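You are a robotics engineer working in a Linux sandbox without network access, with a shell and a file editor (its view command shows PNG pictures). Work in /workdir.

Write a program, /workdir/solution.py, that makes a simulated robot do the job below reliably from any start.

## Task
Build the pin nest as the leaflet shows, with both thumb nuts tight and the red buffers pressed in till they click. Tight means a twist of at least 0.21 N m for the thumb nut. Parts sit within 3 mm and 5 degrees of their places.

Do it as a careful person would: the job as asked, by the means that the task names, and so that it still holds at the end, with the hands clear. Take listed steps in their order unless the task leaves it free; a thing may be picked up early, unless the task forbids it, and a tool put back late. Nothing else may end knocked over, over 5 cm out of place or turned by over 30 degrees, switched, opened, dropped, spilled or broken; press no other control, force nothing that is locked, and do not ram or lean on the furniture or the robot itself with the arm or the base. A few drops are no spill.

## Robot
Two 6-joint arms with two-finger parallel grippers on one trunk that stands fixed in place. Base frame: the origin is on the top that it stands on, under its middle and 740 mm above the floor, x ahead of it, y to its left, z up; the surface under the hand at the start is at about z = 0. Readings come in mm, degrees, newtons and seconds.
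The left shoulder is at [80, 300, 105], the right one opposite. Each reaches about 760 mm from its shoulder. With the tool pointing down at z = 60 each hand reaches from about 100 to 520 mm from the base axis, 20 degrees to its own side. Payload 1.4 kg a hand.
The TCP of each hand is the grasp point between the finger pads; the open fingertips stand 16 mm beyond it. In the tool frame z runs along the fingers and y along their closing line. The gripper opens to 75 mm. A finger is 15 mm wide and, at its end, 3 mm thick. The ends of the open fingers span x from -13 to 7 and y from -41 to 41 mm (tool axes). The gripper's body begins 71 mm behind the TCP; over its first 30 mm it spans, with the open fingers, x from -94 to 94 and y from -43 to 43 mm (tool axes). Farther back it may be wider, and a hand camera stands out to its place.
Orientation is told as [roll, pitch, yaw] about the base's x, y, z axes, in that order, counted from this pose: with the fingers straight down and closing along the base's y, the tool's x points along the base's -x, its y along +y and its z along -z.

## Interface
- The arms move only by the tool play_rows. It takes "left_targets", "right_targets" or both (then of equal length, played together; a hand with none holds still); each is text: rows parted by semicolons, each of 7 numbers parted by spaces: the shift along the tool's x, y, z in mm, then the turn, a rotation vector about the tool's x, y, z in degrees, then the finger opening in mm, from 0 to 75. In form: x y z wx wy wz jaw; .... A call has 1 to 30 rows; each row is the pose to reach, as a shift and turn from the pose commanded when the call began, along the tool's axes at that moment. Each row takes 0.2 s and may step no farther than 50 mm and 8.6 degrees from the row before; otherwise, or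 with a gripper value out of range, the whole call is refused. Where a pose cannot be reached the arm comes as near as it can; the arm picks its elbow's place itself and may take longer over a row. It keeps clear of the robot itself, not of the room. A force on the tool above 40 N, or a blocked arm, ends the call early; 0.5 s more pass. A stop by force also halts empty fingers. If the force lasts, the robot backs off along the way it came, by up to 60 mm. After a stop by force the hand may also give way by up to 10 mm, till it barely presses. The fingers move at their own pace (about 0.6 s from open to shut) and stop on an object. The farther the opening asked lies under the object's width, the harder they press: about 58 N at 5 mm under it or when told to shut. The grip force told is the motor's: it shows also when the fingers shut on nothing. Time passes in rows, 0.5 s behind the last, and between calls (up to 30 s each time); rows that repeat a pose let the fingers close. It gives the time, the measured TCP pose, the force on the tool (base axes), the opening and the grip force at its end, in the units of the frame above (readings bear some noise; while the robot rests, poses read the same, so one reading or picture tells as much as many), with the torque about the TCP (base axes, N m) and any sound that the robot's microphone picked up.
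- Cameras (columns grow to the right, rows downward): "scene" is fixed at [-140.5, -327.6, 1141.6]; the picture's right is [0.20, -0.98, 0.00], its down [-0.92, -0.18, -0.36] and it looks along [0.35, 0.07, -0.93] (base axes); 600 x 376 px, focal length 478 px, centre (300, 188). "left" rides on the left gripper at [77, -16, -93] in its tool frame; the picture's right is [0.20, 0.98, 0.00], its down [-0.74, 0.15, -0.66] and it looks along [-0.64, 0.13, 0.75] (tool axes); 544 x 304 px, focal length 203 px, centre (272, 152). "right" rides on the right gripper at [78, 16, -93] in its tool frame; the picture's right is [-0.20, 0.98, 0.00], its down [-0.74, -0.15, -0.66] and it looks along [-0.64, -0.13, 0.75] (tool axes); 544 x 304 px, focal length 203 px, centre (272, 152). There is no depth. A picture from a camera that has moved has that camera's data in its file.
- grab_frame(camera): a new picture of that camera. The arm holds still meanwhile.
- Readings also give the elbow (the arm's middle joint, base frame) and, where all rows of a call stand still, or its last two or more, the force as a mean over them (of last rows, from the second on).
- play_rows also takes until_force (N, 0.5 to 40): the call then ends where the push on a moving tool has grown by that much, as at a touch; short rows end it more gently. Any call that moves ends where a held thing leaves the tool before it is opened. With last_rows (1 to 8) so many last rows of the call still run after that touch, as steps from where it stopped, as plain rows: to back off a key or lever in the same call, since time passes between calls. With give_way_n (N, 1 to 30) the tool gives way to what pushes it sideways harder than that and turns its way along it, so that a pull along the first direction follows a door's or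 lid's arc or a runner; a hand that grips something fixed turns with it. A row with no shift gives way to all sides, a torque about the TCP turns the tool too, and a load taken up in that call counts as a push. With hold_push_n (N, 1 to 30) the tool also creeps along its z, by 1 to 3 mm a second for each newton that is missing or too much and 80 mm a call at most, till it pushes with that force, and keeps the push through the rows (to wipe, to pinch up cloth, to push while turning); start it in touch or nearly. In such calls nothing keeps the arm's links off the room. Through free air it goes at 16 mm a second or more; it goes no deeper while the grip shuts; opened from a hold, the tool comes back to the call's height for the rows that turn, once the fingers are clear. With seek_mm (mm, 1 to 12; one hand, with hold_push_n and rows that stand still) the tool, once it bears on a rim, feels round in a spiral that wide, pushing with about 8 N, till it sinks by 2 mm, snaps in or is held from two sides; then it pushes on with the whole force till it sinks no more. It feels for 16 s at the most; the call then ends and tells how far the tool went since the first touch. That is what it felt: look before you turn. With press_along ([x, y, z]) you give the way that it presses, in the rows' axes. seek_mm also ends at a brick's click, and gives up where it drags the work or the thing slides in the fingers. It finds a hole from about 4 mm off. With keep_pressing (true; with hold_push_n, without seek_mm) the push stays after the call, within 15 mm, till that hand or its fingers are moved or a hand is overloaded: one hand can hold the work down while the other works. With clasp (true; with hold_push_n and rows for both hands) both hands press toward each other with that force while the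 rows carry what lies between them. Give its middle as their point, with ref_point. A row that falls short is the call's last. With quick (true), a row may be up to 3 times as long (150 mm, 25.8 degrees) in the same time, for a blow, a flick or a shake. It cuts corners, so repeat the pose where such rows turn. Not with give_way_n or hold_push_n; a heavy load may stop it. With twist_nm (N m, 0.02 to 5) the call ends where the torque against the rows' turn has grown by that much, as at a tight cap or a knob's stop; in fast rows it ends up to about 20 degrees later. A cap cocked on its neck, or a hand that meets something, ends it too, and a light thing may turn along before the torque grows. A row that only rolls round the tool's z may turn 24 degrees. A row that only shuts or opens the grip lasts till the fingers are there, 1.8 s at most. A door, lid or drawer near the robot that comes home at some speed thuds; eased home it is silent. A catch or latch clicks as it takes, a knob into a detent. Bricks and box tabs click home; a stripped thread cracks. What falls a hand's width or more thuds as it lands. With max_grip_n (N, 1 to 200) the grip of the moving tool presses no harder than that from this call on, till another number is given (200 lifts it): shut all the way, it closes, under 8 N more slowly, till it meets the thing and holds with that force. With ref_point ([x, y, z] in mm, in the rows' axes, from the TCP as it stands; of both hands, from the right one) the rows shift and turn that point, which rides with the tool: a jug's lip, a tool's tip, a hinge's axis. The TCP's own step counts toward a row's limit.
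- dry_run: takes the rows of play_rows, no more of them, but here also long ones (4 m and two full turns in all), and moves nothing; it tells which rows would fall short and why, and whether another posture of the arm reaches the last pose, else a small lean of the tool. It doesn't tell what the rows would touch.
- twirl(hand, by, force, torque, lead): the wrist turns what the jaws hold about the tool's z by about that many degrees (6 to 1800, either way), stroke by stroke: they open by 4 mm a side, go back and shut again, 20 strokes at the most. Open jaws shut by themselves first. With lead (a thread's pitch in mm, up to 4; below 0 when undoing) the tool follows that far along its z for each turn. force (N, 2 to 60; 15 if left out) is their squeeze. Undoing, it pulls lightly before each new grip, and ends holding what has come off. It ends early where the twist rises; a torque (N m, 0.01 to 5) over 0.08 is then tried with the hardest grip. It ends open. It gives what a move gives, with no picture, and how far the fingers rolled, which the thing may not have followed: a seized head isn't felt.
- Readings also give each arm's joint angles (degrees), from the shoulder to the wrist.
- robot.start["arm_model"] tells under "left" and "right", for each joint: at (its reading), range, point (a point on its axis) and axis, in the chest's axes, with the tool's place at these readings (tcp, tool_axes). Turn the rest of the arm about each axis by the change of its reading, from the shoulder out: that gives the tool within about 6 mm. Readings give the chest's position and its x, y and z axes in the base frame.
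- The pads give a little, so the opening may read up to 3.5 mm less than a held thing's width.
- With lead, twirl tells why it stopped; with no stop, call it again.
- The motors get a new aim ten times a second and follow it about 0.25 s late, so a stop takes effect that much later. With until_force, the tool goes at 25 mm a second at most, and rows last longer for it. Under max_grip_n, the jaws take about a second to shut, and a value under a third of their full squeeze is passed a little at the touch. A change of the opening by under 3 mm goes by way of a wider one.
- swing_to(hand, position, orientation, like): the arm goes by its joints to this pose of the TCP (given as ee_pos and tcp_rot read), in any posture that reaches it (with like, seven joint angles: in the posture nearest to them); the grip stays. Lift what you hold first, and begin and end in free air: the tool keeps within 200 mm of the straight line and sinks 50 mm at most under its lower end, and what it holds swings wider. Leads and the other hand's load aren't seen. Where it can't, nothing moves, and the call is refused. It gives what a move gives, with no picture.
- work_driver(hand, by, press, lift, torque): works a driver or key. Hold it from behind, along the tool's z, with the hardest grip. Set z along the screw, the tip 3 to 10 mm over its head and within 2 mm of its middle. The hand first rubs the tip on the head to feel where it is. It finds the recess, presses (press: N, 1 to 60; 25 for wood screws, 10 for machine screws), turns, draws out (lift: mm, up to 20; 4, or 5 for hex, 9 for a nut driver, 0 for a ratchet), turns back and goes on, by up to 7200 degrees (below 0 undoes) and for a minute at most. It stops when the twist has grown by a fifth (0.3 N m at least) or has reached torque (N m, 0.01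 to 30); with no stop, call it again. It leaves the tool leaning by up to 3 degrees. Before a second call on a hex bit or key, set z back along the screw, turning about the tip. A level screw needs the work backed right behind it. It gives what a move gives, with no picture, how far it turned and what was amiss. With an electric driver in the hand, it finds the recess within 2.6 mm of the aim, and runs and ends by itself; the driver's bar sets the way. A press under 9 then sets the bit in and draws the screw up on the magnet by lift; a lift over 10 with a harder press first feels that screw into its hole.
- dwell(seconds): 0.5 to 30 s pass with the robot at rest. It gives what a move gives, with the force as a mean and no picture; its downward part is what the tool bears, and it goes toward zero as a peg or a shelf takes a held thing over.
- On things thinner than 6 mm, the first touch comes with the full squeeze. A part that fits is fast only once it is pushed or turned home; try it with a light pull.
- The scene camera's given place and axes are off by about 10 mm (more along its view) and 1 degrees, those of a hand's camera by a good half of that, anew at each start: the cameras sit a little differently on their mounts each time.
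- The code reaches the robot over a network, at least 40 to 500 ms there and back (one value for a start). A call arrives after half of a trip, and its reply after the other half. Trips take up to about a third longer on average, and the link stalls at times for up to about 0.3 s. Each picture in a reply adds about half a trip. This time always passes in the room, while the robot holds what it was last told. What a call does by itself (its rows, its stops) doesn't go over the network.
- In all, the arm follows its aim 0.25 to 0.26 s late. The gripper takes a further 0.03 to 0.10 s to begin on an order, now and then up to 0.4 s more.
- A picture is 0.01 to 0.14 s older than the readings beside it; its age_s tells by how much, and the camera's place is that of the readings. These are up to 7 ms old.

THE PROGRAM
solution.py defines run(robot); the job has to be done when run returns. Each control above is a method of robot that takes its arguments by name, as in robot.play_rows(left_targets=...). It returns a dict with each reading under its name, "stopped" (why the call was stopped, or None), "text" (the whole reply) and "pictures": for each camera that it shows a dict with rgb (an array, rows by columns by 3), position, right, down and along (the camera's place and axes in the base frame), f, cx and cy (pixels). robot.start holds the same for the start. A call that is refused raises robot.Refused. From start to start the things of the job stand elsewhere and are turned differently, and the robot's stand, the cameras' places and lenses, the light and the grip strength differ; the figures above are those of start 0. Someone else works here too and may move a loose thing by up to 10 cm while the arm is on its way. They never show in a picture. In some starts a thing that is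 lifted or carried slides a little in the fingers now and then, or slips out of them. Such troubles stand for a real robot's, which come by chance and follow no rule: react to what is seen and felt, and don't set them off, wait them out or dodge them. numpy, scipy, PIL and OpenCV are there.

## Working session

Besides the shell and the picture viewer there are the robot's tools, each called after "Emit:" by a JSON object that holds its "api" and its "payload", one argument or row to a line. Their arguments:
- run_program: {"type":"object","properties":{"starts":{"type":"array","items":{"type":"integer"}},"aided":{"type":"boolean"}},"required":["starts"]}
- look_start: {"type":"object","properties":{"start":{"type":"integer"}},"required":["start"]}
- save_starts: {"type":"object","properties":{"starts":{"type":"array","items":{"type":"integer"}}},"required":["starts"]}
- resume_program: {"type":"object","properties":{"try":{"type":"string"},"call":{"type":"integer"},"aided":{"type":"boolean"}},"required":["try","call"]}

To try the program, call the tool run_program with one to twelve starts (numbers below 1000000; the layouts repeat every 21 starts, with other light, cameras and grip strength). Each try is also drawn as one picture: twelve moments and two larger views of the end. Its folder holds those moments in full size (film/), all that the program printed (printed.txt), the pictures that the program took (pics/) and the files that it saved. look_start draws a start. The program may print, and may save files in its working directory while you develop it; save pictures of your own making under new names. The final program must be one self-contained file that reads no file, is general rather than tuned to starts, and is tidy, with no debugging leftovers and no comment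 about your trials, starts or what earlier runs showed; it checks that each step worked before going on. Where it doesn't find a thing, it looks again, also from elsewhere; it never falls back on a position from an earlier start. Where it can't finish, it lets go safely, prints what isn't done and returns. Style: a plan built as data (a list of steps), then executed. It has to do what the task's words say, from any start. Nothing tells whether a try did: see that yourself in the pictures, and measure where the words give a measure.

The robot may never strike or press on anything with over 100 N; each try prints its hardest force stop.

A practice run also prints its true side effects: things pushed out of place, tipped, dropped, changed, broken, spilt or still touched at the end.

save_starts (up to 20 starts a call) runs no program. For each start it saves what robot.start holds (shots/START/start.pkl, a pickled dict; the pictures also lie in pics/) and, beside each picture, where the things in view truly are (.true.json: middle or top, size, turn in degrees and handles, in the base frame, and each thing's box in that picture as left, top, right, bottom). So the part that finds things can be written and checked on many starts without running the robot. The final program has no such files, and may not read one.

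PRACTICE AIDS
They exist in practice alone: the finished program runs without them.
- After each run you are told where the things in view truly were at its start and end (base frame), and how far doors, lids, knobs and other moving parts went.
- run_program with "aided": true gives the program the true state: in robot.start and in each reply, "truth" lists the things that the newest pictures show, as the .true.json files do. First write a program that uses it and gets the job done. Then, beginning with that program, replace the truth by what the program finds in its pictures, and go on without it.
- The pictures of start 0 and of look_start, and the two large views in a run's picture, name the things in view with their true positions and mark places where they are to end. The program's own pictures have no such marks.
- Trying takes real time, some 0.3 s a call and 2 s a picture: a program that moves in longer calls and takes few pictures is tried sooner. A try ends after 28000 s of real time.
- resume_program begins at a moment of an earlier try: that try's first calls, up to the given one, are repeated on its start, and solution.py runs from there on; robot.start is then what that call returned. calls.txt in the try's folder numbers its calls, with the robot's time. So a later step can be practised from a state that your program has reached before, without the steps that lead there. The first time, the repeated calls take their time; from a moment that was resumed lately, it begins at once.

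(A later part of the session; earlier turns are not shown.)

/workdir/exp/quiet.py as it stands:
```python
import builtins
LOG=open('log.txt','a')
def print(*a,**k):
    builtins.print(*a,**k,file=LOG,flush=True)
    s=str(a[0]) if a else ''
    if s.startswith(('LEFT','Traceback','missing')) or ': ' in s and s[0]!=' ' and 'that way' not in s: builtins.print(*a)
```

```bash
cd /workdir && python3 - <<'E'
import ast,re,collections
src=open('solution.py').read()
t=ast.parse(src)
defs=[]
for n in ast.walk(t):
    if isinstance(n,(ast.FunctionDef,ast.ClassDef)): defs.append(n.name)
for n in t.body:
    if isinstance(n,ast.Assign):
        for x in ast.walk(n):
            if isinstance(x,ast.Name) and isinstance(x.ctx,ast.Store): defs.append(x.id)
    if isinstance(n,(ast.Import,ast.ImportFrom)):
        for a in n.names: defs.append((a.asname or a.name).split('.')[0])
words=collections.Counter(re.findall(r'\w+',src))
print('unused',[d for d in defs if words[d]<2])
# unused locals / attrs
for n in ast.walk(t):
    if isinstance(n,ast.FunctionDef):
        st={x.id for x in ast.walk(n) if isinstance(x,ast.Name) and isinstance(x.ctx,ast.Store)}|{a.arg for a in n.args.args}
        ld={x.id for x in ast.walk(n) if isinstance(x,ast.Name) and isinstance(x.ctx,ast.Load)}
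        u=st-ld-{'_','self'}
        if u: print(n.name,u)
sa={x.attr for x in ast.walk(t) if isinstance(x,ast.Attribute) and isinstance(x.ctx,ast.Store)}
la={x.attr for x in ast.walk(t) if isinstance(x,ast.Attribute) and isinstance(x.ctx,ast.Load)}
print('attrs',sa-la)
import builtins
alln={x.id for x in ast.walk(t) if isinstance(x,ast.Name) and isinstance(x.ctx,ast.Load)}
st={x.id for x in ast.walk(t) if isinstance(x,ast.Name) and isinstance(x.ctx,ast.Store)}|{a.arg for x in ast.walk(t) if isinstance(x,ast.arguments) for a in x.args+x.kwonlyargs+([x.vararg] if x.vararg else [])+([x.kwarg] if x.kwarg else [])}|set(defs)|set(dir(builtins))|{h.name for h in ast.walk(t) if isinstance(h,ast.ExceptHandler)}
print('undefined',alln-st)
print(max(len(l) for l in src.splitlines()))
E
sed -n 1,660p solution.py
```

```text
unused []
roomy_opening {'hand'}
edges {'eye'}
points {'knuckle'}
attrs {'rgb', 'holes'}
undefined set()
142
"""Build the pin nest: seven pins, two sleeves, the keeper, two thumb nuts and two buffers.

Lengths are in mm and angles in degrees. A pose is a 4x4 matrix; a step is six numbers,
a shift and a rotation vector, both along the base axes.
"""
import itertools
import re
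from collections import Counter, namedtuple
from contextlib import suppress
from functools import cache, cached_property

import cv2
import numpy as np
from scipy.sparse.csgraph import shortest_path
from scipy.spatial.transform import Rotation

DEG = np.pi / 180
UP = np.array([0.0, 0.0, 1.0])


# ---------------------------------------------------------------- poses

def rot_x(angle):
    c, s = np.cos(angle * DEG), np.sin(angle * DEG)
    return np.array([[1, 0, 0], [0, c, -s], [0, s, c]])


def rot_y(angle):
    c, s = np.cos(angle * DEG), np.sin(angle * DEG)
    return np.array([[c, 0, s], [0, 1, 0], [-s, 0, c]])


def rot_z(angle):
    c, s = np.cos(angle * DEG), np.sin(angle * DEG)
    return np.array([[c, -s, 0], [s, c, 0], [0, 0, 1]])


def rot_vector(vector):
    return cv2.Rodrigues(np.asarray(vector, float) * DEG)[0]


def pose(place=(0, 0, 0), axes=np.eye(3)):
    result = np.eye(4)
    result[:3, :3], result[:3, 3] = axes, place
    return result


def inverse(frame):
    return pose(-frame[:3, 3] @ frame[:3, :3], frame[:3, :3].T)


def out_of(frame, points):
    return np.asarray(points) @ frame[:3, :3].T + frame[:3, 3]


def into(frame, points):
    return (points - frame[:3, 3]) @ frame[:3, :3]


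def nudged(frame, step):
    return pose(frame[:3, 3] + step[:3], rot_vector(step[3:]) @ frame[:3, :3])


def raised(frame, height):
    return pose(frame[:3, 3] + height * UP, frame[:3, :3])


def step_between(start, end):
    turn = Rotation.from_matrix(end[:3, :3] @ start[:3, :3].T).as_rotvec(degrees=True)
    return np.r_[end[:3, 3] - start[:3, 3], turn]


def lever(arm):
    """Matrix that turns a step of a body into the step of a point of it at `arm`."""
    x, y, z = arm * DEG
    result = np.eye(6)
    result[:3, 3:] = [[0, z, -y], [-z, 0, x], [y, -x, 0]]
    return result


def spread(*deviations):
    return np.diag(np.square(np.array(deviations, float)))


def length(vectors):
    return np.sqrt(np.einsum("...k,...k", vectors, vectors))


def unit(vectors):
    return vectors / (length(vectors)[..., None] + 1e-9)


def heading(vector):
    return np.arctan2(vector[1], vector[0]) / DEG


def lean_of(frame):
    return np.arccos(np.clip(frame[2, 2], -1, 1)) / DEG


# ---------------------------------------------------------------- arm kinematics

SIDES = {"left": 1, "right": -1}
JOINT_MIN = np.array([-148.0, -88, 2, -88, 2, -118])
JOINT_MAX = np.array([173.0, 118, 175, 88, 178, 118])
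FINGERS_DOWN = np.diag([-1.0, 1, -1])
UPPER_ARM, FOREARM, WRIST_LINK = 264.0, np.array([245.0, 0, 60]), 74.0
WRIST_TO_TCP = np.array([-44, 0, -166.3])


def arm_foot(side):
    return np.array([60.0, 300 * side, 105])


def arm_chain(side, joints):
    """Tool pose, and the shoulder, elbow and two wrist points."""
    axes = rot_z(-side * joints[0])
    shoulder = arm_foot(side) + 20 * axes[:, 0]
    axes = axes @ rot_y(joints[1])
    elbow = shoulder + UPPER_ARM * axes[:, 2]
    axes = axes @ rot_y(joints[2] - 90)
    wrist = elbow + axes @ FOREARM
    axes = axes @ rot_y(joints[3] - 90)
    knuckle = wrist - WRIST_LINK * axes[:, 2]
    axes = axes @ rot_x(side * (joints[4] - 90)) @ rot_z(side * joints[5])
    return pose(knuckle + axes @ WRIST_TO_TCP, axes @ FINGERS_DOWN), np.array([shoulder, elbow, wrist, knuckle])


def tool_at(side, joints):
    return arm_chain(side, joints)[0]


def joints_for(side, tool):
    """Joint angles for a tool pose, elbow up; NaN where it is out of reach."""
    axes = tool[:3, :3] @ FINGERS_DOWN
    knuckle = tool[:3, 3] - axes @ WRIST_TO_TCP - arm_foot(side)
    swing = heading(knuckle)
    local = rot_z(-swing) @ axes
    sway = np.arcsin(np.clip(-local[1, 2], -1, 1)) / DEG
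    pitch = np.arctan2(local[0, 2], local[2, 2])
    roll = np.arctan2(local[1, 0], local[1, 1]) / DEG
    out = np.hypot(knuckle[0], knuckle[1]) - 20 + WRIST_LINK * np.sin(pitch)
    up = knuckle[2] + WRIST_LINK * np.cos(pitch)
    forearm = length(FOREARM)
    cosine = (out ** 2 + up ** 2 - UPPER_ARM ** 2 - forearm ** 2) / (2 * UPPER_ARM * forearm)
    if abs(cosine) > 0.97:
        return np.full(6, np.nan)
    bend = np.arccos(cosine)
    shoulder = (np.arctan2(out, up) - np.arctan2(forearm * np.sin(bend), UPPER_ARM + forearm * cosine)) / DEG
    elbow = (bend + np.arctan2(FOREARM[2], FOREARM[0])) / DEG
    return np.array([-side * swing, shoulder, elbow, pitch / DEG + 180 - shoulder - elbow, 90 + side * sway, side * roll])


def joint_room(joints):
    """How far the tightest joint is from its limit."""
    return float(np.nan_to_num(np.minimum(joints - JOINT_MIN, JOINT_MAX - joints), nan=-99).min())


def weight_torques(side, joints):
    """Rough torque of the arm's own weight on each joint, in N m."""
    tool, (shoulder, elbow, wrist, knuckle) = arm_chain(side, joints)
    centres = np.array([(shoulder + elbow) / 2, (elbow + wrist) / 2, knuckle, knuckle + 70 * tool[:3, 2]])
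    weights = np.array([12.7, 9.8, 8.3, 7.4]) / 1000
    ahead = rot_z(-side * joints[0])[:, 0]
    pitches = [weights[k:] @ (centres[k:] - pivot) @ ahead for k, pivot in enumerate((shoulder, elbow, wrist))]
    sway = weights[3] * 70 * np.sin((90 - joints[4]) * DEG)
    return np.array([0, *pitches, sway, 0])


def tool_pose(place, yaw=0.0, tilt=0.0):
    """Fingers down, then tilted forward about their closing line."""
    return pose(place, rot_z(yaw) @ rot_y(-tilt) @ FINGERS_DOWN)


def yaw_of(tool):
    return heading(tool[:3, 1]) - 90


def tool_reading(reply, name):
    axes = Rotation.from_euler("xyz", reply[name + "_tcp_rot"], degrees=True).as_matrix()
    return pose(reply[name + "_ee_pos"], axes @ FINGERS_DOWN)


def camera_reading(frame):
    u, _, v = np.linalg.svd(np.array([frame["right"], frame["down"], frame["along"]]).T)
    return pose(frame["position"], u @ v)


# ---------------------------------------------------------------- shapes

def line_points(start, end, spacing):
    """Points along a line, each followed by its direction."""
    start, end = np.array(start, float), np.array(end, float)
    count = max(int(length(end - start) / spacing), 1)
    points = start + np.outer((np.arange(count) + 0.5) / count, end - start)
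    return np.hstack([points, np.tile(unit(end - start), (count, 1))])


def ring_points(centre, radius, spacing):
    count = max(int(2 * np.pi * radius / spacing), 12)
    angles = np.arange(count) * 2 * np.pi / count
    c, s, zero = np.cos(angles), np.sin(angles), np.zeros(count)
    return np.stack([radius * c, radius * s, zero, -s, c, zero], 1) + [*centre, 0, 0, 0]


class Section:
    """Signed distance to a flat figure: a polygon with round holes."""
    CELL, BORDER = 0.25, 30

    def __init__(self, polygon, holes=()):
        polygon = np.array(polygon, float)
        self.corner = polygon.min(0) - self.BORDER
        columns, rows = ((polygon.max(0) + self.BORDER - self.corner) / self.CELL).astype(int)
        solid = np.zeros((rows, columns), np.uint8)
        cv2.fillPoly(solid, [np.int32((polygon - self.corner) / self.CELL)], 1)
        for x, y, radius in holes:
            cv2.circle(solid, np.int32(([x, y] - self.corner) / self.CELL).tolist(), int(radius / self.CELL), 0, -1)
        outside, inside = (cv2.distanceTransform(side, cv2.DIST_L2, 5) for side in (1 - solid, solid))
        self.table = (outside - inside) * self.CELL

    def distance(self, x, y):
        columns = ((x - self.corner[0]) / self.CELL).astype(int).clip(0, self.table.shape[1] - 1)
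        rows = ((y - self.corner[1]) / self.CELL).astype(int).clip(0, self.table.shape[0] - 1)
        return self.table[rows, columns]


class Turned:
    """A solid of revolution about z; `profile` runs upward as (radius, z), `rings` are its visible creases."""

    def __init__(self, profile, rings, spacing=2.0):
        self.profile = np.array(profile, float)
        self.section = Section(np.vstack([self.profile, self.profile[::-1] * [-1, 1]]))
        self.rings = np.vstack([ring_points((0, 0, z), radius, spacing) for radius, z in rings])
        self.flanks = np.vstack([line_points(a, b, spacing) for a, b in zip(self.profile, self.profile[1:]) if b[1] > a[1] + 1.5])
        self.radius, self.height = self.profile.max(0)
        self.reach = length(self.profile - [0, self.height / 2]).max() + self.height / 2
        self.skin = np.vstack([ring_points((0, 0, z), radius, 9)[:, :3] for radius, z in profile])

    def distance(self, points):
        return self.section.distance(np.hypot(points[..., 0], points[..., 1]), points[..., 2])

    def edges(self, eye):
        radius, z, outward, upward = self.flanks.T
        cosine = (radius + outward / upward * (eye[2] - z)) / (np.hypot(eye[0], eye[1]) + 1e-6)
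        angles = np.arctan2(eye[1], eye[0]) + np.arccos(cosine.clip(-1, 1)) * [[-1], [1]]
        c, s = np.cos(angles), np.sin(angles)
        grazed = np.stack(np.broadcast_arrays(radius * c, radius * s, z, outward * c, outward * s, upward), -1)
        return np.vstack([self.rings, *grazed[:, np.abs(cosine) < 0.95]])


class Plate:
    """A flat plate on z = 0 with an anticlockwise outline and holes given as (x, y, radius)."""

    def __init__(self, outline, holes, height, spacing=4.0):
        self.outline, self.holes, self.height = np.array(outline, float), np.array(holes, float), height
        self.section, self.footprint = Section(outline, holes), Section(outline)
        self.reach = length(self.outline).max() + height / 2
        sides = zip(self.outline, np.roll(self.outline, -1, 0))
        self.foot = np.vstack([line_points((*a, 0), (*b, 0), spacing) for a, b in sides if length(b - a) > 12])
        rims = [ring_points((x, y, height), radius, spacing) for x, y, radius in holes]
        self.face = np.vstack([self.foot + [0, 0, height, 0, 0, 0], *rims])
        self.skin = (self.face[::3, :3] * [1, 1, 0])

    def distance(self, points):
        above = np.abs(points[..., 2] - self.height / 2) - self.height / 2
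        return np.maximum(self.section.distance(points[..., 0], points[..., 1]), above)

    def edges(self, eye):
        sight = unit(eye - self.foot[:, :3])
        facing = sight[:, 0] * self.foot[:, 4] - sight[:, 1] * self.foot[:, 3]
        return np.vstack([self.face, self.foot[facing > 0.3][::2]])


def mirrored(quarter):
    """A whole outline from its corners in the first quadrant."""
    half = [*quarter, *[(-x, y) for x, y in quarter[::-1]]]
    return [*half, *[(-x, -y) for x, y in half]]


def chamfered(half_x, half_y, cut):
    return mirrored([(half_x, half_y - cut), (half_x - cut, half_y)])


PITCH, STUD_OUT = 41.5, 95.0
PIN_PLACES = [(0.0, 0.0)] + [(PITCH * np.sin(a * DEG), PITCH * np.cos(a * DEG)) for a in range(0, 360, 60)]
STUD_PLACES = [(0.0, -STUD_OUT), (0.0, STUD_OUT)]
BUFFER_PLACES = [(-47.0, -94.0), (-47.0, 94.0)]

# Where a part goes on the base: the heights at which its foot meets its hole or stud, is surely caught by it, and rests.
Seat = namedtuple("Seat", "kind spot entry caught rest")
PIN_SEATS = [Seat("steel pin" if any(spot) else "brass pin", spot, 18, 15.5, 6) for spot in PIN_PLACES]
SLEEVE_SEATS = [Seat("sleeve", spot, 48, 42, 18) for spot in STUD_PLACES]
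KEEPER_SEAT = Seat("keeper", (0.0, 0.0), 62, 34, 30)
NUT_SEATS = [Seat("nut", spot, 48, 46.8, 38) for spot in STUD_PLACES]
BUFFER_SEATS = [Seat("buffer", spot, 18, 15.5, 8) for spot in BUFFER_PLACES]
SEATS = [*PIN_SEATS, *SLEEVE_SEATS, KEEPER_SEAT, *NUT_SEATS, *BUFFER_SEATS]

BASE = Plate(chamfered(63, 112, 5), [(*p, 6.4) for p in PIN_PLACES] + [(*p, 3.9) for p in BUFFER_PLACES], 18)
HOLDER = Plate(chamfered(82, 82, 5), [(0, 0, 6.4)] + [(x, y, 6.4) for x, y in mirrored([(54, 54)])], 18)
KEEPER = Plate(mirrored([(58, 41.8), (17, 68.2), (17, 111)]),
               [(*p, 14.0) for p in PIN_PLACES] + [(*p, 4.2) for p in STUD_PLACES], 8)
STUD = Turned([(3.3, 0), (3.3, 30)], [(3.2, 30)])
PIN = Turned([(5.8, 0), (5.8, 12), (17.7, 12), (17.7, 23.7), (13.8, 23.7), (13.8, 46.3), (5.0, 70)],
             [(5.8, 0), (17.7, 12), (17.6, 23.2), (5.4, 70), (2.7, 70)], 2.5)
SLEEVE = Turned([(9.9, 0), (9.9, 12)], [(9.9, 0), (9.9, 12), (4.0, 12)])
NUT = Turned([(6, 0), (6, 4.6), (13.7, 4.6), (13.7, 14.3)], [(13.7, 4.6), (13.7, 14.3), (3.8, 14.3)])
BUFFER = Turned([(4.1, 0), (4.1, 11), (9.1, 11), (7.8, 27.8)], [(4.1, 0), (9.1, 11), (7.8, 27.8)])

PLATE_REST = Plate(chamfered(40, 55, 1), [], 15)
MOUNTING_PLATE = Plate(chamfered(37, 101, 3), [], 20)
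ARM_FOOT = Turned([(48, 0), (48, 150)], [(48, 0)])
MAST = Turned([(54, 0), (54, 70), (45, 70), (45, 400)], [(54, 0)])

# The outline of the right hand's fingers as its camera sees them: corners for shut jaws, and the edges between them.
FINGER_CORNERS = np.array([
    [6.7, -2.6, 14.4], [6.5, -7.6, -12.3], [5.9, -23.6, -48.5], [4.9, -24.8, -68.0], [5.3, -0.4, 15.4],
    [-7.0, 0.0, 13.2], [-52.8, -2.9, -38.0], [5.9, 2.5, 15.3], [6.5, 7.1, -12.5], [6.1, 24.8, -54.2],
    [6.4, 24.6, -62.0], [-30.0, 24.1, -62.3], [6.1, 0.0, 14.7], [-4.5, -0.8, 15.3], [-53.3, 2.2, -37.6]])
FINGER_EDGES = [(0, 1), (1, 2), (2, 3), (5, 4), (6, 5), (8, 7), (9, 8), (10, 9), (11, 10), (13, 14)]


def finger_corners(side, jaw):
    corners = FINGER_CORNERS + np.outer([-1] * 7 + [1] * 8, [0, jaw / 2, 0])
    return corners * [1, -side, 1]


class Fingers:
    """The finger outline as a shape; its edges all run with the dark side on the same hand."""
    reach = 0

    def __init__(self, side, jaw):
        corners = finger_corners(side, jaw)
        pairs = [pair[::-side] for pair in FINGER_EDGES]
        self.outline = np.vstack([line_points(*np.linspace(corners[a], corners[b], 11)[[1, -2]], 2) for a, b in pairs])

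    def edges(self, eye):
        return self.outline


class Thing:
    """Something in the room: what it is, its shape and where it is believed to be."""

    def __init__(self, kind, shape, place):
        self.kind, self.shape, self.pose = kind, shape, place
        self.misses, self.fastened = 0, False

    @property
    def place(self):
        return self.pose[:3, 3]

    @property
    def middle(self):
        return out_of(self.pose, [0, 0, self.shape.height / 2])

    def distance(self, points):
        return self.shape.distance(into(self.pose, points))


# ---------------------------------------------------------------- pictures and outline fitting

RAY_STEPS = np.array([1.5, 3, 5, 8, 11, 15, 20, 25, 31, 38, 45, 53, 62, 72, 85, 100, 115, 130, 150, 170, 190])[:, None, None]
Fit = namedtuple("Fit", "pose information score seen")


def packed(image):
    return np.round(image * 256).clip(-32767, 32767).astype(np.int16)


def sample(image, pixels):
    """The values of a packed image at these pixels."""
    return cv2.remap(image, pixels.astype(np.float32), None, cv2.INTER_LINEAR, borderMode=cv2.BORDER_REPLICATE) / np.float32(256)
< truncated lines 379-384 >
...green + blue) / 3], -1)
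    woody = tint[(np.abs(tint[..., 0] - 0.55) < 0.27) & (np.abs(tint[..., 1] - 0.05) < 0.1) & (tint[..., 2] > 4)]
    wood = np.median(woody, 0) if len(woody) > 4000 else (0.5, 0.05, 4.75)
    tint[..., 0] /= wood[0]
    tint[..., 1] -= wood[1] * tint[..., 0]
    tint[..., 2] -= wood[2]
    return tint


def unlike_wood(tint):
    warmth, green = tint[..., 0], tint[..., 1]
    return np.maximum(np.maximum((0.85 - warmth) / 0.3, (warmth - 1.5) / 0.5), np.abs(green) / 0.08 - 1).clip(0, 1)


class Picture:
    """A camera picture with the pose of its camera and a mask of what the gripper leaves free."""

    def __init__(self, rgb, focal, camera, dark_inside=False):
        self.rgb, self.focal, self.camera, self.dark_inside = rgb, focal, camera, dark_inside
        self.centre = (np.array(rgb.shape[1::-1]) - 1) / 2
        smooth = cv2.GaussianBlur(16 * np.sqrt(rgb.astype(np.float32)), (0, 0), 0.7)
        self.slopes = [packed(cv2.Sobel(smooth, cv2.CV_32F, *order) / 8) for order in ((1, 0), (0, 1))]
        self.free = np.zeros(rgb.shape[:2], np.uint8)
        self.free[2:-2, 2:-2] = 1
        self.tint = packed(tint_of(rgb))

    @property
    def eye(self):
        return self.camera[:3, 3]

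    def project(self, points):
        local = into(self.camera, points)
        return local[..., :2] / np.maximum(local[..., 2:], 1e-3) * self.focal + self.centre

    def shows(self, pixels):
        rows, columns = self.free.shape
        pixels = (pixels + 0.5).clip(0, [columns - 1, rows - 1]).astype(int)
        return self.free[pixels[..., 1], pixels[..., 0]] > 0

    def mask_gripper(self, side, tool, jaw):
        corners = self.project(out_of(tool, finger_corners(side, jaw))).astype(np.int32)
        rows, columns = self.free.shape
        body = np.array([[88, 304], [88, 262], [165, 236], [465, 236], [465, 304]], np.int32)
        if side > 0:
            body[:, 0] = columns - 1 - body[:, 0]
        covered = np.zeros_like(self.free)
        for polygon in (body, corners[[0, 1, 2, 3, 6, 5, 4]], corners[[7, 8, 9, 10, 11, 14, 13, 12]]):
            cv2.fillPoly(covered, [polygon], 1)
        for base, far in (corners[[3, 6]], corners[[11, 14]]):
            cv2.fillConvexPoly(covered, np.array([base, far, (far[0], rows), (base[0], rows)], np.int32), 1)
        self.free &= 1 - cv2.dilate(covered, np.ones((5, 5), np.uint8))

    def contour(self, shape, place, most=1000):
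        """The edge points of a shape that face the camera, with their pixels and normals."""
        eye = into(place, self.eye)
        edges = shape.edges(eye)
        edges = edges[::max(len(edges) // most, 1)]
        if shape.reach:
            rays = edges[:, :3] + RAY_STEPS[:16] * unit(eye - edges[:, :3])
            edges = edges[shape.distance(rays).min(0) > -0.6]
        points = out_of(place, edges[:, :3])
        pixels = self.project(points)
        along = unit(self.project(points + 0.1 * edges[:, 3:] @ place[:3, :3].T) - pixels)
        return points, pixels, along[:, ::-1] * [1, -1]

    def outline(self, shape, place, others=()):
        """The part of a contour that nothing covers, and its share of the whole."""
        points, pixels, normals = self.contour(shape, place)
        clear = self.shows(pixels)
        sight = unit(self.eye - place[:3, 3])
        rays = points + np.minimum(RAY_STEPS, length(self.eye - points)[:, None]) * unit(self.eye - points)
        for other in others if clear.any() else ():
            offset = other.middle - place[:3, 3]
            if length(offset - np.clip(offset @ sight, 0, RAY_STEPS.max()) * sight) < shape.reach + other.shape.reach:
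                clear &= other.distance(rays).min(0) > 0.5
        return points[clear], pixels[clear], normals[clear], clear.mean()

    @cached_property
    def line_maps(self):
        """For eight directions, how clearly an edge runs that way near each pixel; -1 where nothing is shown."""
        right, down = np.float32(self.slopes) / 256
        along = [length(right * c + down * s) for c, s in np.float32([rot_z(22.5 * k)[:2, 0] for k in range(8)])]
        clarity = [np.clip((along[k] - 0.7 * along[k - 4] - 1) / 6, 0, 1) for k in range(8)]
        cross = cv2.getStructuringElement(cv2.MORPH_CROSS, (3, 3))
        return np.int8([np.where(self.free, 100 * cv2.dilate(one.astype(np.float32), cross), -1) for one in clarity])

    def shifted_scores(self, shape, place, shifts):
        """How much of a contour lies on edges for each shift of it; NaN where too little is shown."""
        points, _, normals = self.contour(shape, place, 80)
        directions = np.round(np.arctan2(normals[:, 1], normals[:, 0]) * 8 / np.pi).astype(int) % 8
        x, y, depth = np.float32(into(self.camera, points).T[:, None]) + np.float32(shifts @ self.camera[:3, :3]).T[..., None]
        scale = np.float32(self.focal) / np.maximum(depth, 1)
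        columns, rows = ((one * scale + middle + 0.5).clip(0, 2 * middle).astype(int) for one, middle in zip((x, y), self.centre.tolist()))
        values = self.line_maps[directions, rows, columns]
        shown = (values >= 0).sum(1)
        return np.where(shown > 0.55 * len(directions), values.clip(0).sum(1) / (100 * shown + 300), np.nan)

    def edge_strength(self, pixels, normals):
        """Change of colour across each of the given lines, for pixels of shape (lines, samples, 2)."""
        across = sum(sample(self.slopes[k], pixels) * normals[:, k, None, None] for k in (0, 1))
        return -across.sum(2) / np.sqrt(3) if self.dark_inside else length(across)

    def nearest_edges(self, pixels, normals, reach):
        """Offset along each normal to the most likely edge, and that edge's strength."""
        offsets = np.arange(-reach - 0.5, reach + 0.6, 0.5)
        strength = self.edge_strength(pixels[:, None] + normals[:, None] * offsets[:, None], normals)
        before, here, after = strength[:, :-2], strength[:, 1:-1], strength[:, 2:]
        peaks = np.where((here > before) & (here >= after), np.maximum(here, 0), 0)
        best = (np.sqrt(peaks) * np.exp(-0.5 * (offsets[1:-1] / reach) ** 2)).argmax(1)
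        a, b, c, peak = (values[np.arange(len(best)), best] for values in (before, here, after, peaks))
        return offsets[best + 1] + 0.25 * ((a - c) / np.minimum(a - 2 * b + c, -1e-6)).clip(-1, 1), peak

    def sensitivity(self, points, normals, origin):
        """How far each edge point moves along its normal for a step of its shape about `origin`."""
        local = into(self.camera, points)
        depth = local[:, 2:]
        pull = np.hstack([normals, -np.sum(normals * local[:, :2], 1, keepdims=True) / depth]) * self.focal / depth
        pull = pull @ self.camera[:3, :3].T
        return np.hstack([pull, np.cross(points - origin, pull) * DEG])


def fit_outline(pictures, shape, guess, doubt, reaches=(4, 3, 2, 2), others=(), start=None):
    """Move a shape from `guess` (covariance `doubt`) till its outline lies on the edges in the pictures."""
    place, prior = guess if start is None else start, np.linalg.inv(doubt)
    for reach in reaches:
        rows, shares = [], []
        for picture in pictures:
            points, pixels, normals, share = picture.outline(shape, place, others)
            shares.append(share)
            if len(points) > 5:
                offsets, strength = picture.nearest_edges(pixels, normals, reach)
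                rows.append(np.c_[picture.sensitivity(points, normals, place[:3, 3]), offsets, strength])
        if not rows:
            return Fit(guess, np.zeros((6, 6)), 0.0, 0.0)
        rows = np.vstack(rows)
        slopes, offsets, trust = rows[:, :6], rows[:, 6], np.clip((rows[:, 7] - 1.5) / 7, 0, 1)
        step, astray = np.zeros(6), step_between(guess, place)
        for tolerance in np.array([1, 0.5, 0.3, 0.25]) * reach:
            weights = trust / (1 + ((offsets - slopes @ step) / tolerance) ** 2) / (0.4 * reach) ** 2
            information = slopes.T @ (slopes * weights[:, None])
            step = np.linalg.solve(information + prior, slopes.T @ (weights * offsets) - prior @ astray)
        place = nudged(place, step)
    score = np.mean(trust * np.exp(-0.5 * ((offsets - slopes @ step) / 0.8) ** 2))
    return Fit(place, information, float(score), float(max(shares)))


def table_shifts(reach, spacing):
    line = np.arange(-reach, reach + 0.01, spacing)
    shifts = np.stack(np.meshgrid(line, line, [0.0]), -1).reshape(-1, 3)
    return shifts[length(shifts) <= reach + 0.01]


# ---------------------------------------------------------------- calibration

BACKLASH = np.array([0.18, 0.06, 0.0, 0.08, 0.12, 0.2])
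VIEW_DOUBT = spread(1.0, 1.0, 0.8, 0.2, 0.2, 0.2)
Sighting = namedtuple("Sighting", "view thing relative information")


class ArmModel:
    """Where an arm and its camera truly are for given joint readings.

    The terms are six joint offsets, the shift and tilt of the foot, the sag of four joints
    and the step of the camera on its mount.
    """
    DEVIATIONS = np.array([1, 1, 2, 3, 2, 2.5, 10, 8, 5, 0.7, 0.7, 0.1, 0.25, 0.5, 1, 4, 4, 6, 0.5, 0.5, 0.5])

    def __init__(self, side, mount):
        self.side, self.told_mount, self.mount = side, mount, mount
        self.terms, self.deviations = np.zeros(21), self.DEVIATIONS.copy()

    def fit_mount(self, frames, jaw):
        """Find the camera on its mount from the outline of the fingers, which is the same in all frames."""
        grey = np.median([np.minimum(frame["rgb"].mean(2), 125) for frame in frames], 0)
        picture = Picture(np.dstack([grey] * 3), frames[0]["f"], self.told_mount, dark_inside=True)
        to_tcp = lever(-self.told_mount[:3, 3])
        fit = fit_outline([picture], Fingers(self.side, jaw), pose(), to_tcp @ spread(*self.DEVIATIONS[15:]) @ to_tcp.T,
                          (18, 14, 10, 6, 4, 3, 2, 2, 2))
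        if fit.score > 0.6:
            self.mount = inverse(fit.pose) @ self.told_mount
            self.deviations[15:] = [0.1, 0.1, 0.1, 0.02, 0.02, 0.02]
        return fit.score > 0.6

    def foot(self, terms):
        return pose(arm_foot(self.side) + terms[6:9], rot_x(terms[9]) @ rot_y(terms[10])) @ pose(-arm_foot(self.side))

    def bend(self, torques, terms):
        return terms[:6] + np.r_[0, terms[11:15], 0] * torques

    def tool(self, joints):
        bend = self.bend(weight_torques(self.side, joints), self.terms)
        return self.foot(self.terms) @ tool_at(self.side, joints + bend)

    def camera(self, joints):
        return self.tool(joints) @ nudged(self.mount, self.terms[15:])

    def joints(self, tool):
        """The readings at which the tool is truly at this pose."""
        true = joints_for(self.side, inverse(self.foot(self.terms)) @ tool)
        return true - self.bend(weight_torques(self.side, true - self.terms[:6]), self.terms)

    def camera_slopes(self, joints):
        """The camera's step per unit of each term."""
        camera, tool = self.camera(joints), self.tool(joints)
        by_joint = np.array([step_between(camera, self.camera(joints + 0.1 * row)) / 0.1 for row in np.eye(6)]).T
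        by_foot = lever(camera[:3, 3] - arm_foot(self.side))[:, :5]
        by_sag = (by_joint * weight_torques(self.side, joints))[:, 1:5]
        return np.hstack([by_joint, by_foot, by_sag, np.kron(np.eye(2), tool[:3, :3])])


class View(Picture):
    """A hand camera's picture, tied to the joint readings it was taken at."""

    def __init__(self, frame, model, joints, jaw):
        super().__init__(frame["rgb"], frame["f"], model.camera(joints))
        self.model, self.joints, self.error = model, joints, np.zeros(6)
        self.mask_gripper(model.side, model.tool(joints), jaw)

    def doubt_at(self, point, doubt=VIEW_DOUBT):
        """What the doubt in the camera's pose means for a thing at this point."""
        to_point = lever(point - self.eye)
        return to_point @ doubt @ to_point.T

    def sighting(self, thing, fit):
        floor = spread(0.3, 0.3, 0.5, 0.1, 0.1, 0.1)
        information = np.linalg.solve(np.eye(6) + fit.information @ floor, fit.information)
        return Sighting(self, thing, inverse(self.camera) @ fit.pose, information)


def resting_prior(thing):
    """What lying on the table says about a thing's pose: its step from there and the information on that."""
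    axis = thing.pose[:3, 2]
    tilt = np.cross(UP, axis) / DEG
    height = KEEPER_REST if thing.shape is KEEPER else 0
    if lean_of(thing.pose) > 20:
        return np.zeros(6), np.linalg.inv(spread(30, 30, 5, 10, 10, 10))
    return np.r_[0, 0, thing.place[2] - height, tilt], np.linalg.inv(spread(100, 100, 0.3, 0.1, 0.1, 30))


def adjust(models, sightings, rounds=4):
    """Fit the arms' terms, the views' own errors and the things' poses to all sightings at once."""
    views = list(dict.fromkeys(sighting.view for sighting in sightings))
    things = list(dict.fromkeys(sighting.thing for sighting in sightings))
    sizes = [21] * len(models) + [6] * (len(views) + len(things))
    slots = dict(zip([*models, *views, *things], np.split(np.arange(sum(sizes)), np.cumsum(sizes)[:-1])))
    for turn in range(rounds):
        normal, pull = np.zeros((sum(sizes), sum(sizes))), np.zeros(sum(sizes))

        def add(owners, slopes, miss, information):
            where = np.concatenate([slots[owner] for owner in owners])
            normal[np.ix_(where, where)] += slopes.T @ information @ slopes
            pull[where] -= slopes.T @ information @ miss

        for model in models:
            add([model], np.eye(21), model.terms, np.diag(model.deviations ** -2.0))
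        for view in views:
            add([view], np.eye(6), view.error, np.linalg.inv(VIEW_DOUBT))
        for thing in things:
            add([thing], np.eye(6), *resting_prior(thing))
        camera_slopes = {view: view.model.camera_slopes(view.joints) for view in views}
        for view, thing, relative, information in sightings:
            miss = step_between(thing.pose, view.camera @ relative)
            to_thing = lever(thing.place - view.eye)
            weight = 1 / (1 + miss @ information @ miss / 25) if turn else 1
            slopes = np.hstack([to_thing @ camera_slopes[view], to_thing, -np.eye(6)])
            add([view.model, view, thing], slopes, miss, weight * information)
        step = np.linalg.solve(normal, pull)
        for model in models:
            model.terms += step[slots[model]]
        for view in views:
            view.error = view.error + step[slots[view]]
            view.camera = nudged(view.model.camera(view.joints), view.error)
        for thing in things:
            thing.pose = nudged(thing.pose, step[slots[thing]])


# ---------------------------------------------------------------- finding things

KEEPER_REST = 16.0
MOST_SLANT = 1.7
PLATES = {"base": BASE, "keeper": KEEPER, "holder": HOLDER}
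ROUGH_VIEW_DOUBT = spread(12, 12, 8, 3, 3, 3)
```

```bash
cd /workdir && grep -n "roomy_opening\|\.holes\|knuckle = \|, knuckle\|\.rgb" src/*.py exp/dbg.py exp/quiet.py exp/e6.py | head -30; sed -n '/def roomy_opening/,/^$/p' src/h_planning.py
```

```text
src/a_geometry.py:124:    knuckle = wrist - WRIST_LINK * axes[:, 2]
src/a_geometry.py:126:    return pose(knuckle + axes @ WRIST_TO_TCP, axes @ FINGERS_DOWN), np.array([shoulder, elbow, wrist, knuckle])
src/a_geometry.py:136:    knuckle = tool[:3, 3] - axes @ WRIST_TO_TCP - arm_foot(side)
src/a_geometry.py:142:    out = np.hypot(knuckle[0], knuckle[1]) - 20 + WRIST_LINK * np.sin(pitch)
src/a_geometry.py:161:    tool, (shoulder, elbow, wrist, knuckle) = arm_chain(side, joints)
src/a_geometry.py:162:    centres = np.array([(shoulder + elbow) / 2, (elbow + wrist) / 2, knuckle, knuckle + 70 * tool[:3, 2]])
src/b_shapes.py:69:        self.outline, self.holes, self.height = np.array(outline, float), np.array(holes, float), height
src/c_vision.py:39:        self.rgb, self.focal, self.camera, self.dark_inside = rgb, focal, camera, dark_inside
src/g_hand.py:311:        _, elbow, wrist, knuckle = arm_chain(self.side, joints)[1]
src/h_planning.py:138:def roomy_opening(hand, scene, thing, tool):
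src/i_job.py:204:        self.come_down(thing, tool, roomy_opening(hand, self.scene, thing, tool))
exp/dbg.py:8:    im=cv2.resize(np.ascontiguousarray(view.rgb[...,::-1]),None,fx=2,fy=2,interpolation=cv2.INTER_CUBIC)
exp/dbg.py:61:    with open(n+'.views','wb') as f: pickle.dump((point,[(v.rgb,v.focal,v.model.side,v.joints,v.camera,v.free) for v in views],list(truths(w))),f)
def roomy_opening(hand, scene, thing, tool):
    """The opening with which to come down on a part: wider than it needs, as far as there is room."""
    def roomy(opening):
        points = np.vstack([out_of(raised(tool, height), finger_points(opening)) for height in (0, 12, 24, 36)])
        return points[:, 2].min() > 1.5 and scene.clearance(points, [thing]) > 8
    least = HOLDS[thing.shape].opening
    return next(filter(roomy, (least + 14, least + 7)), least)
```

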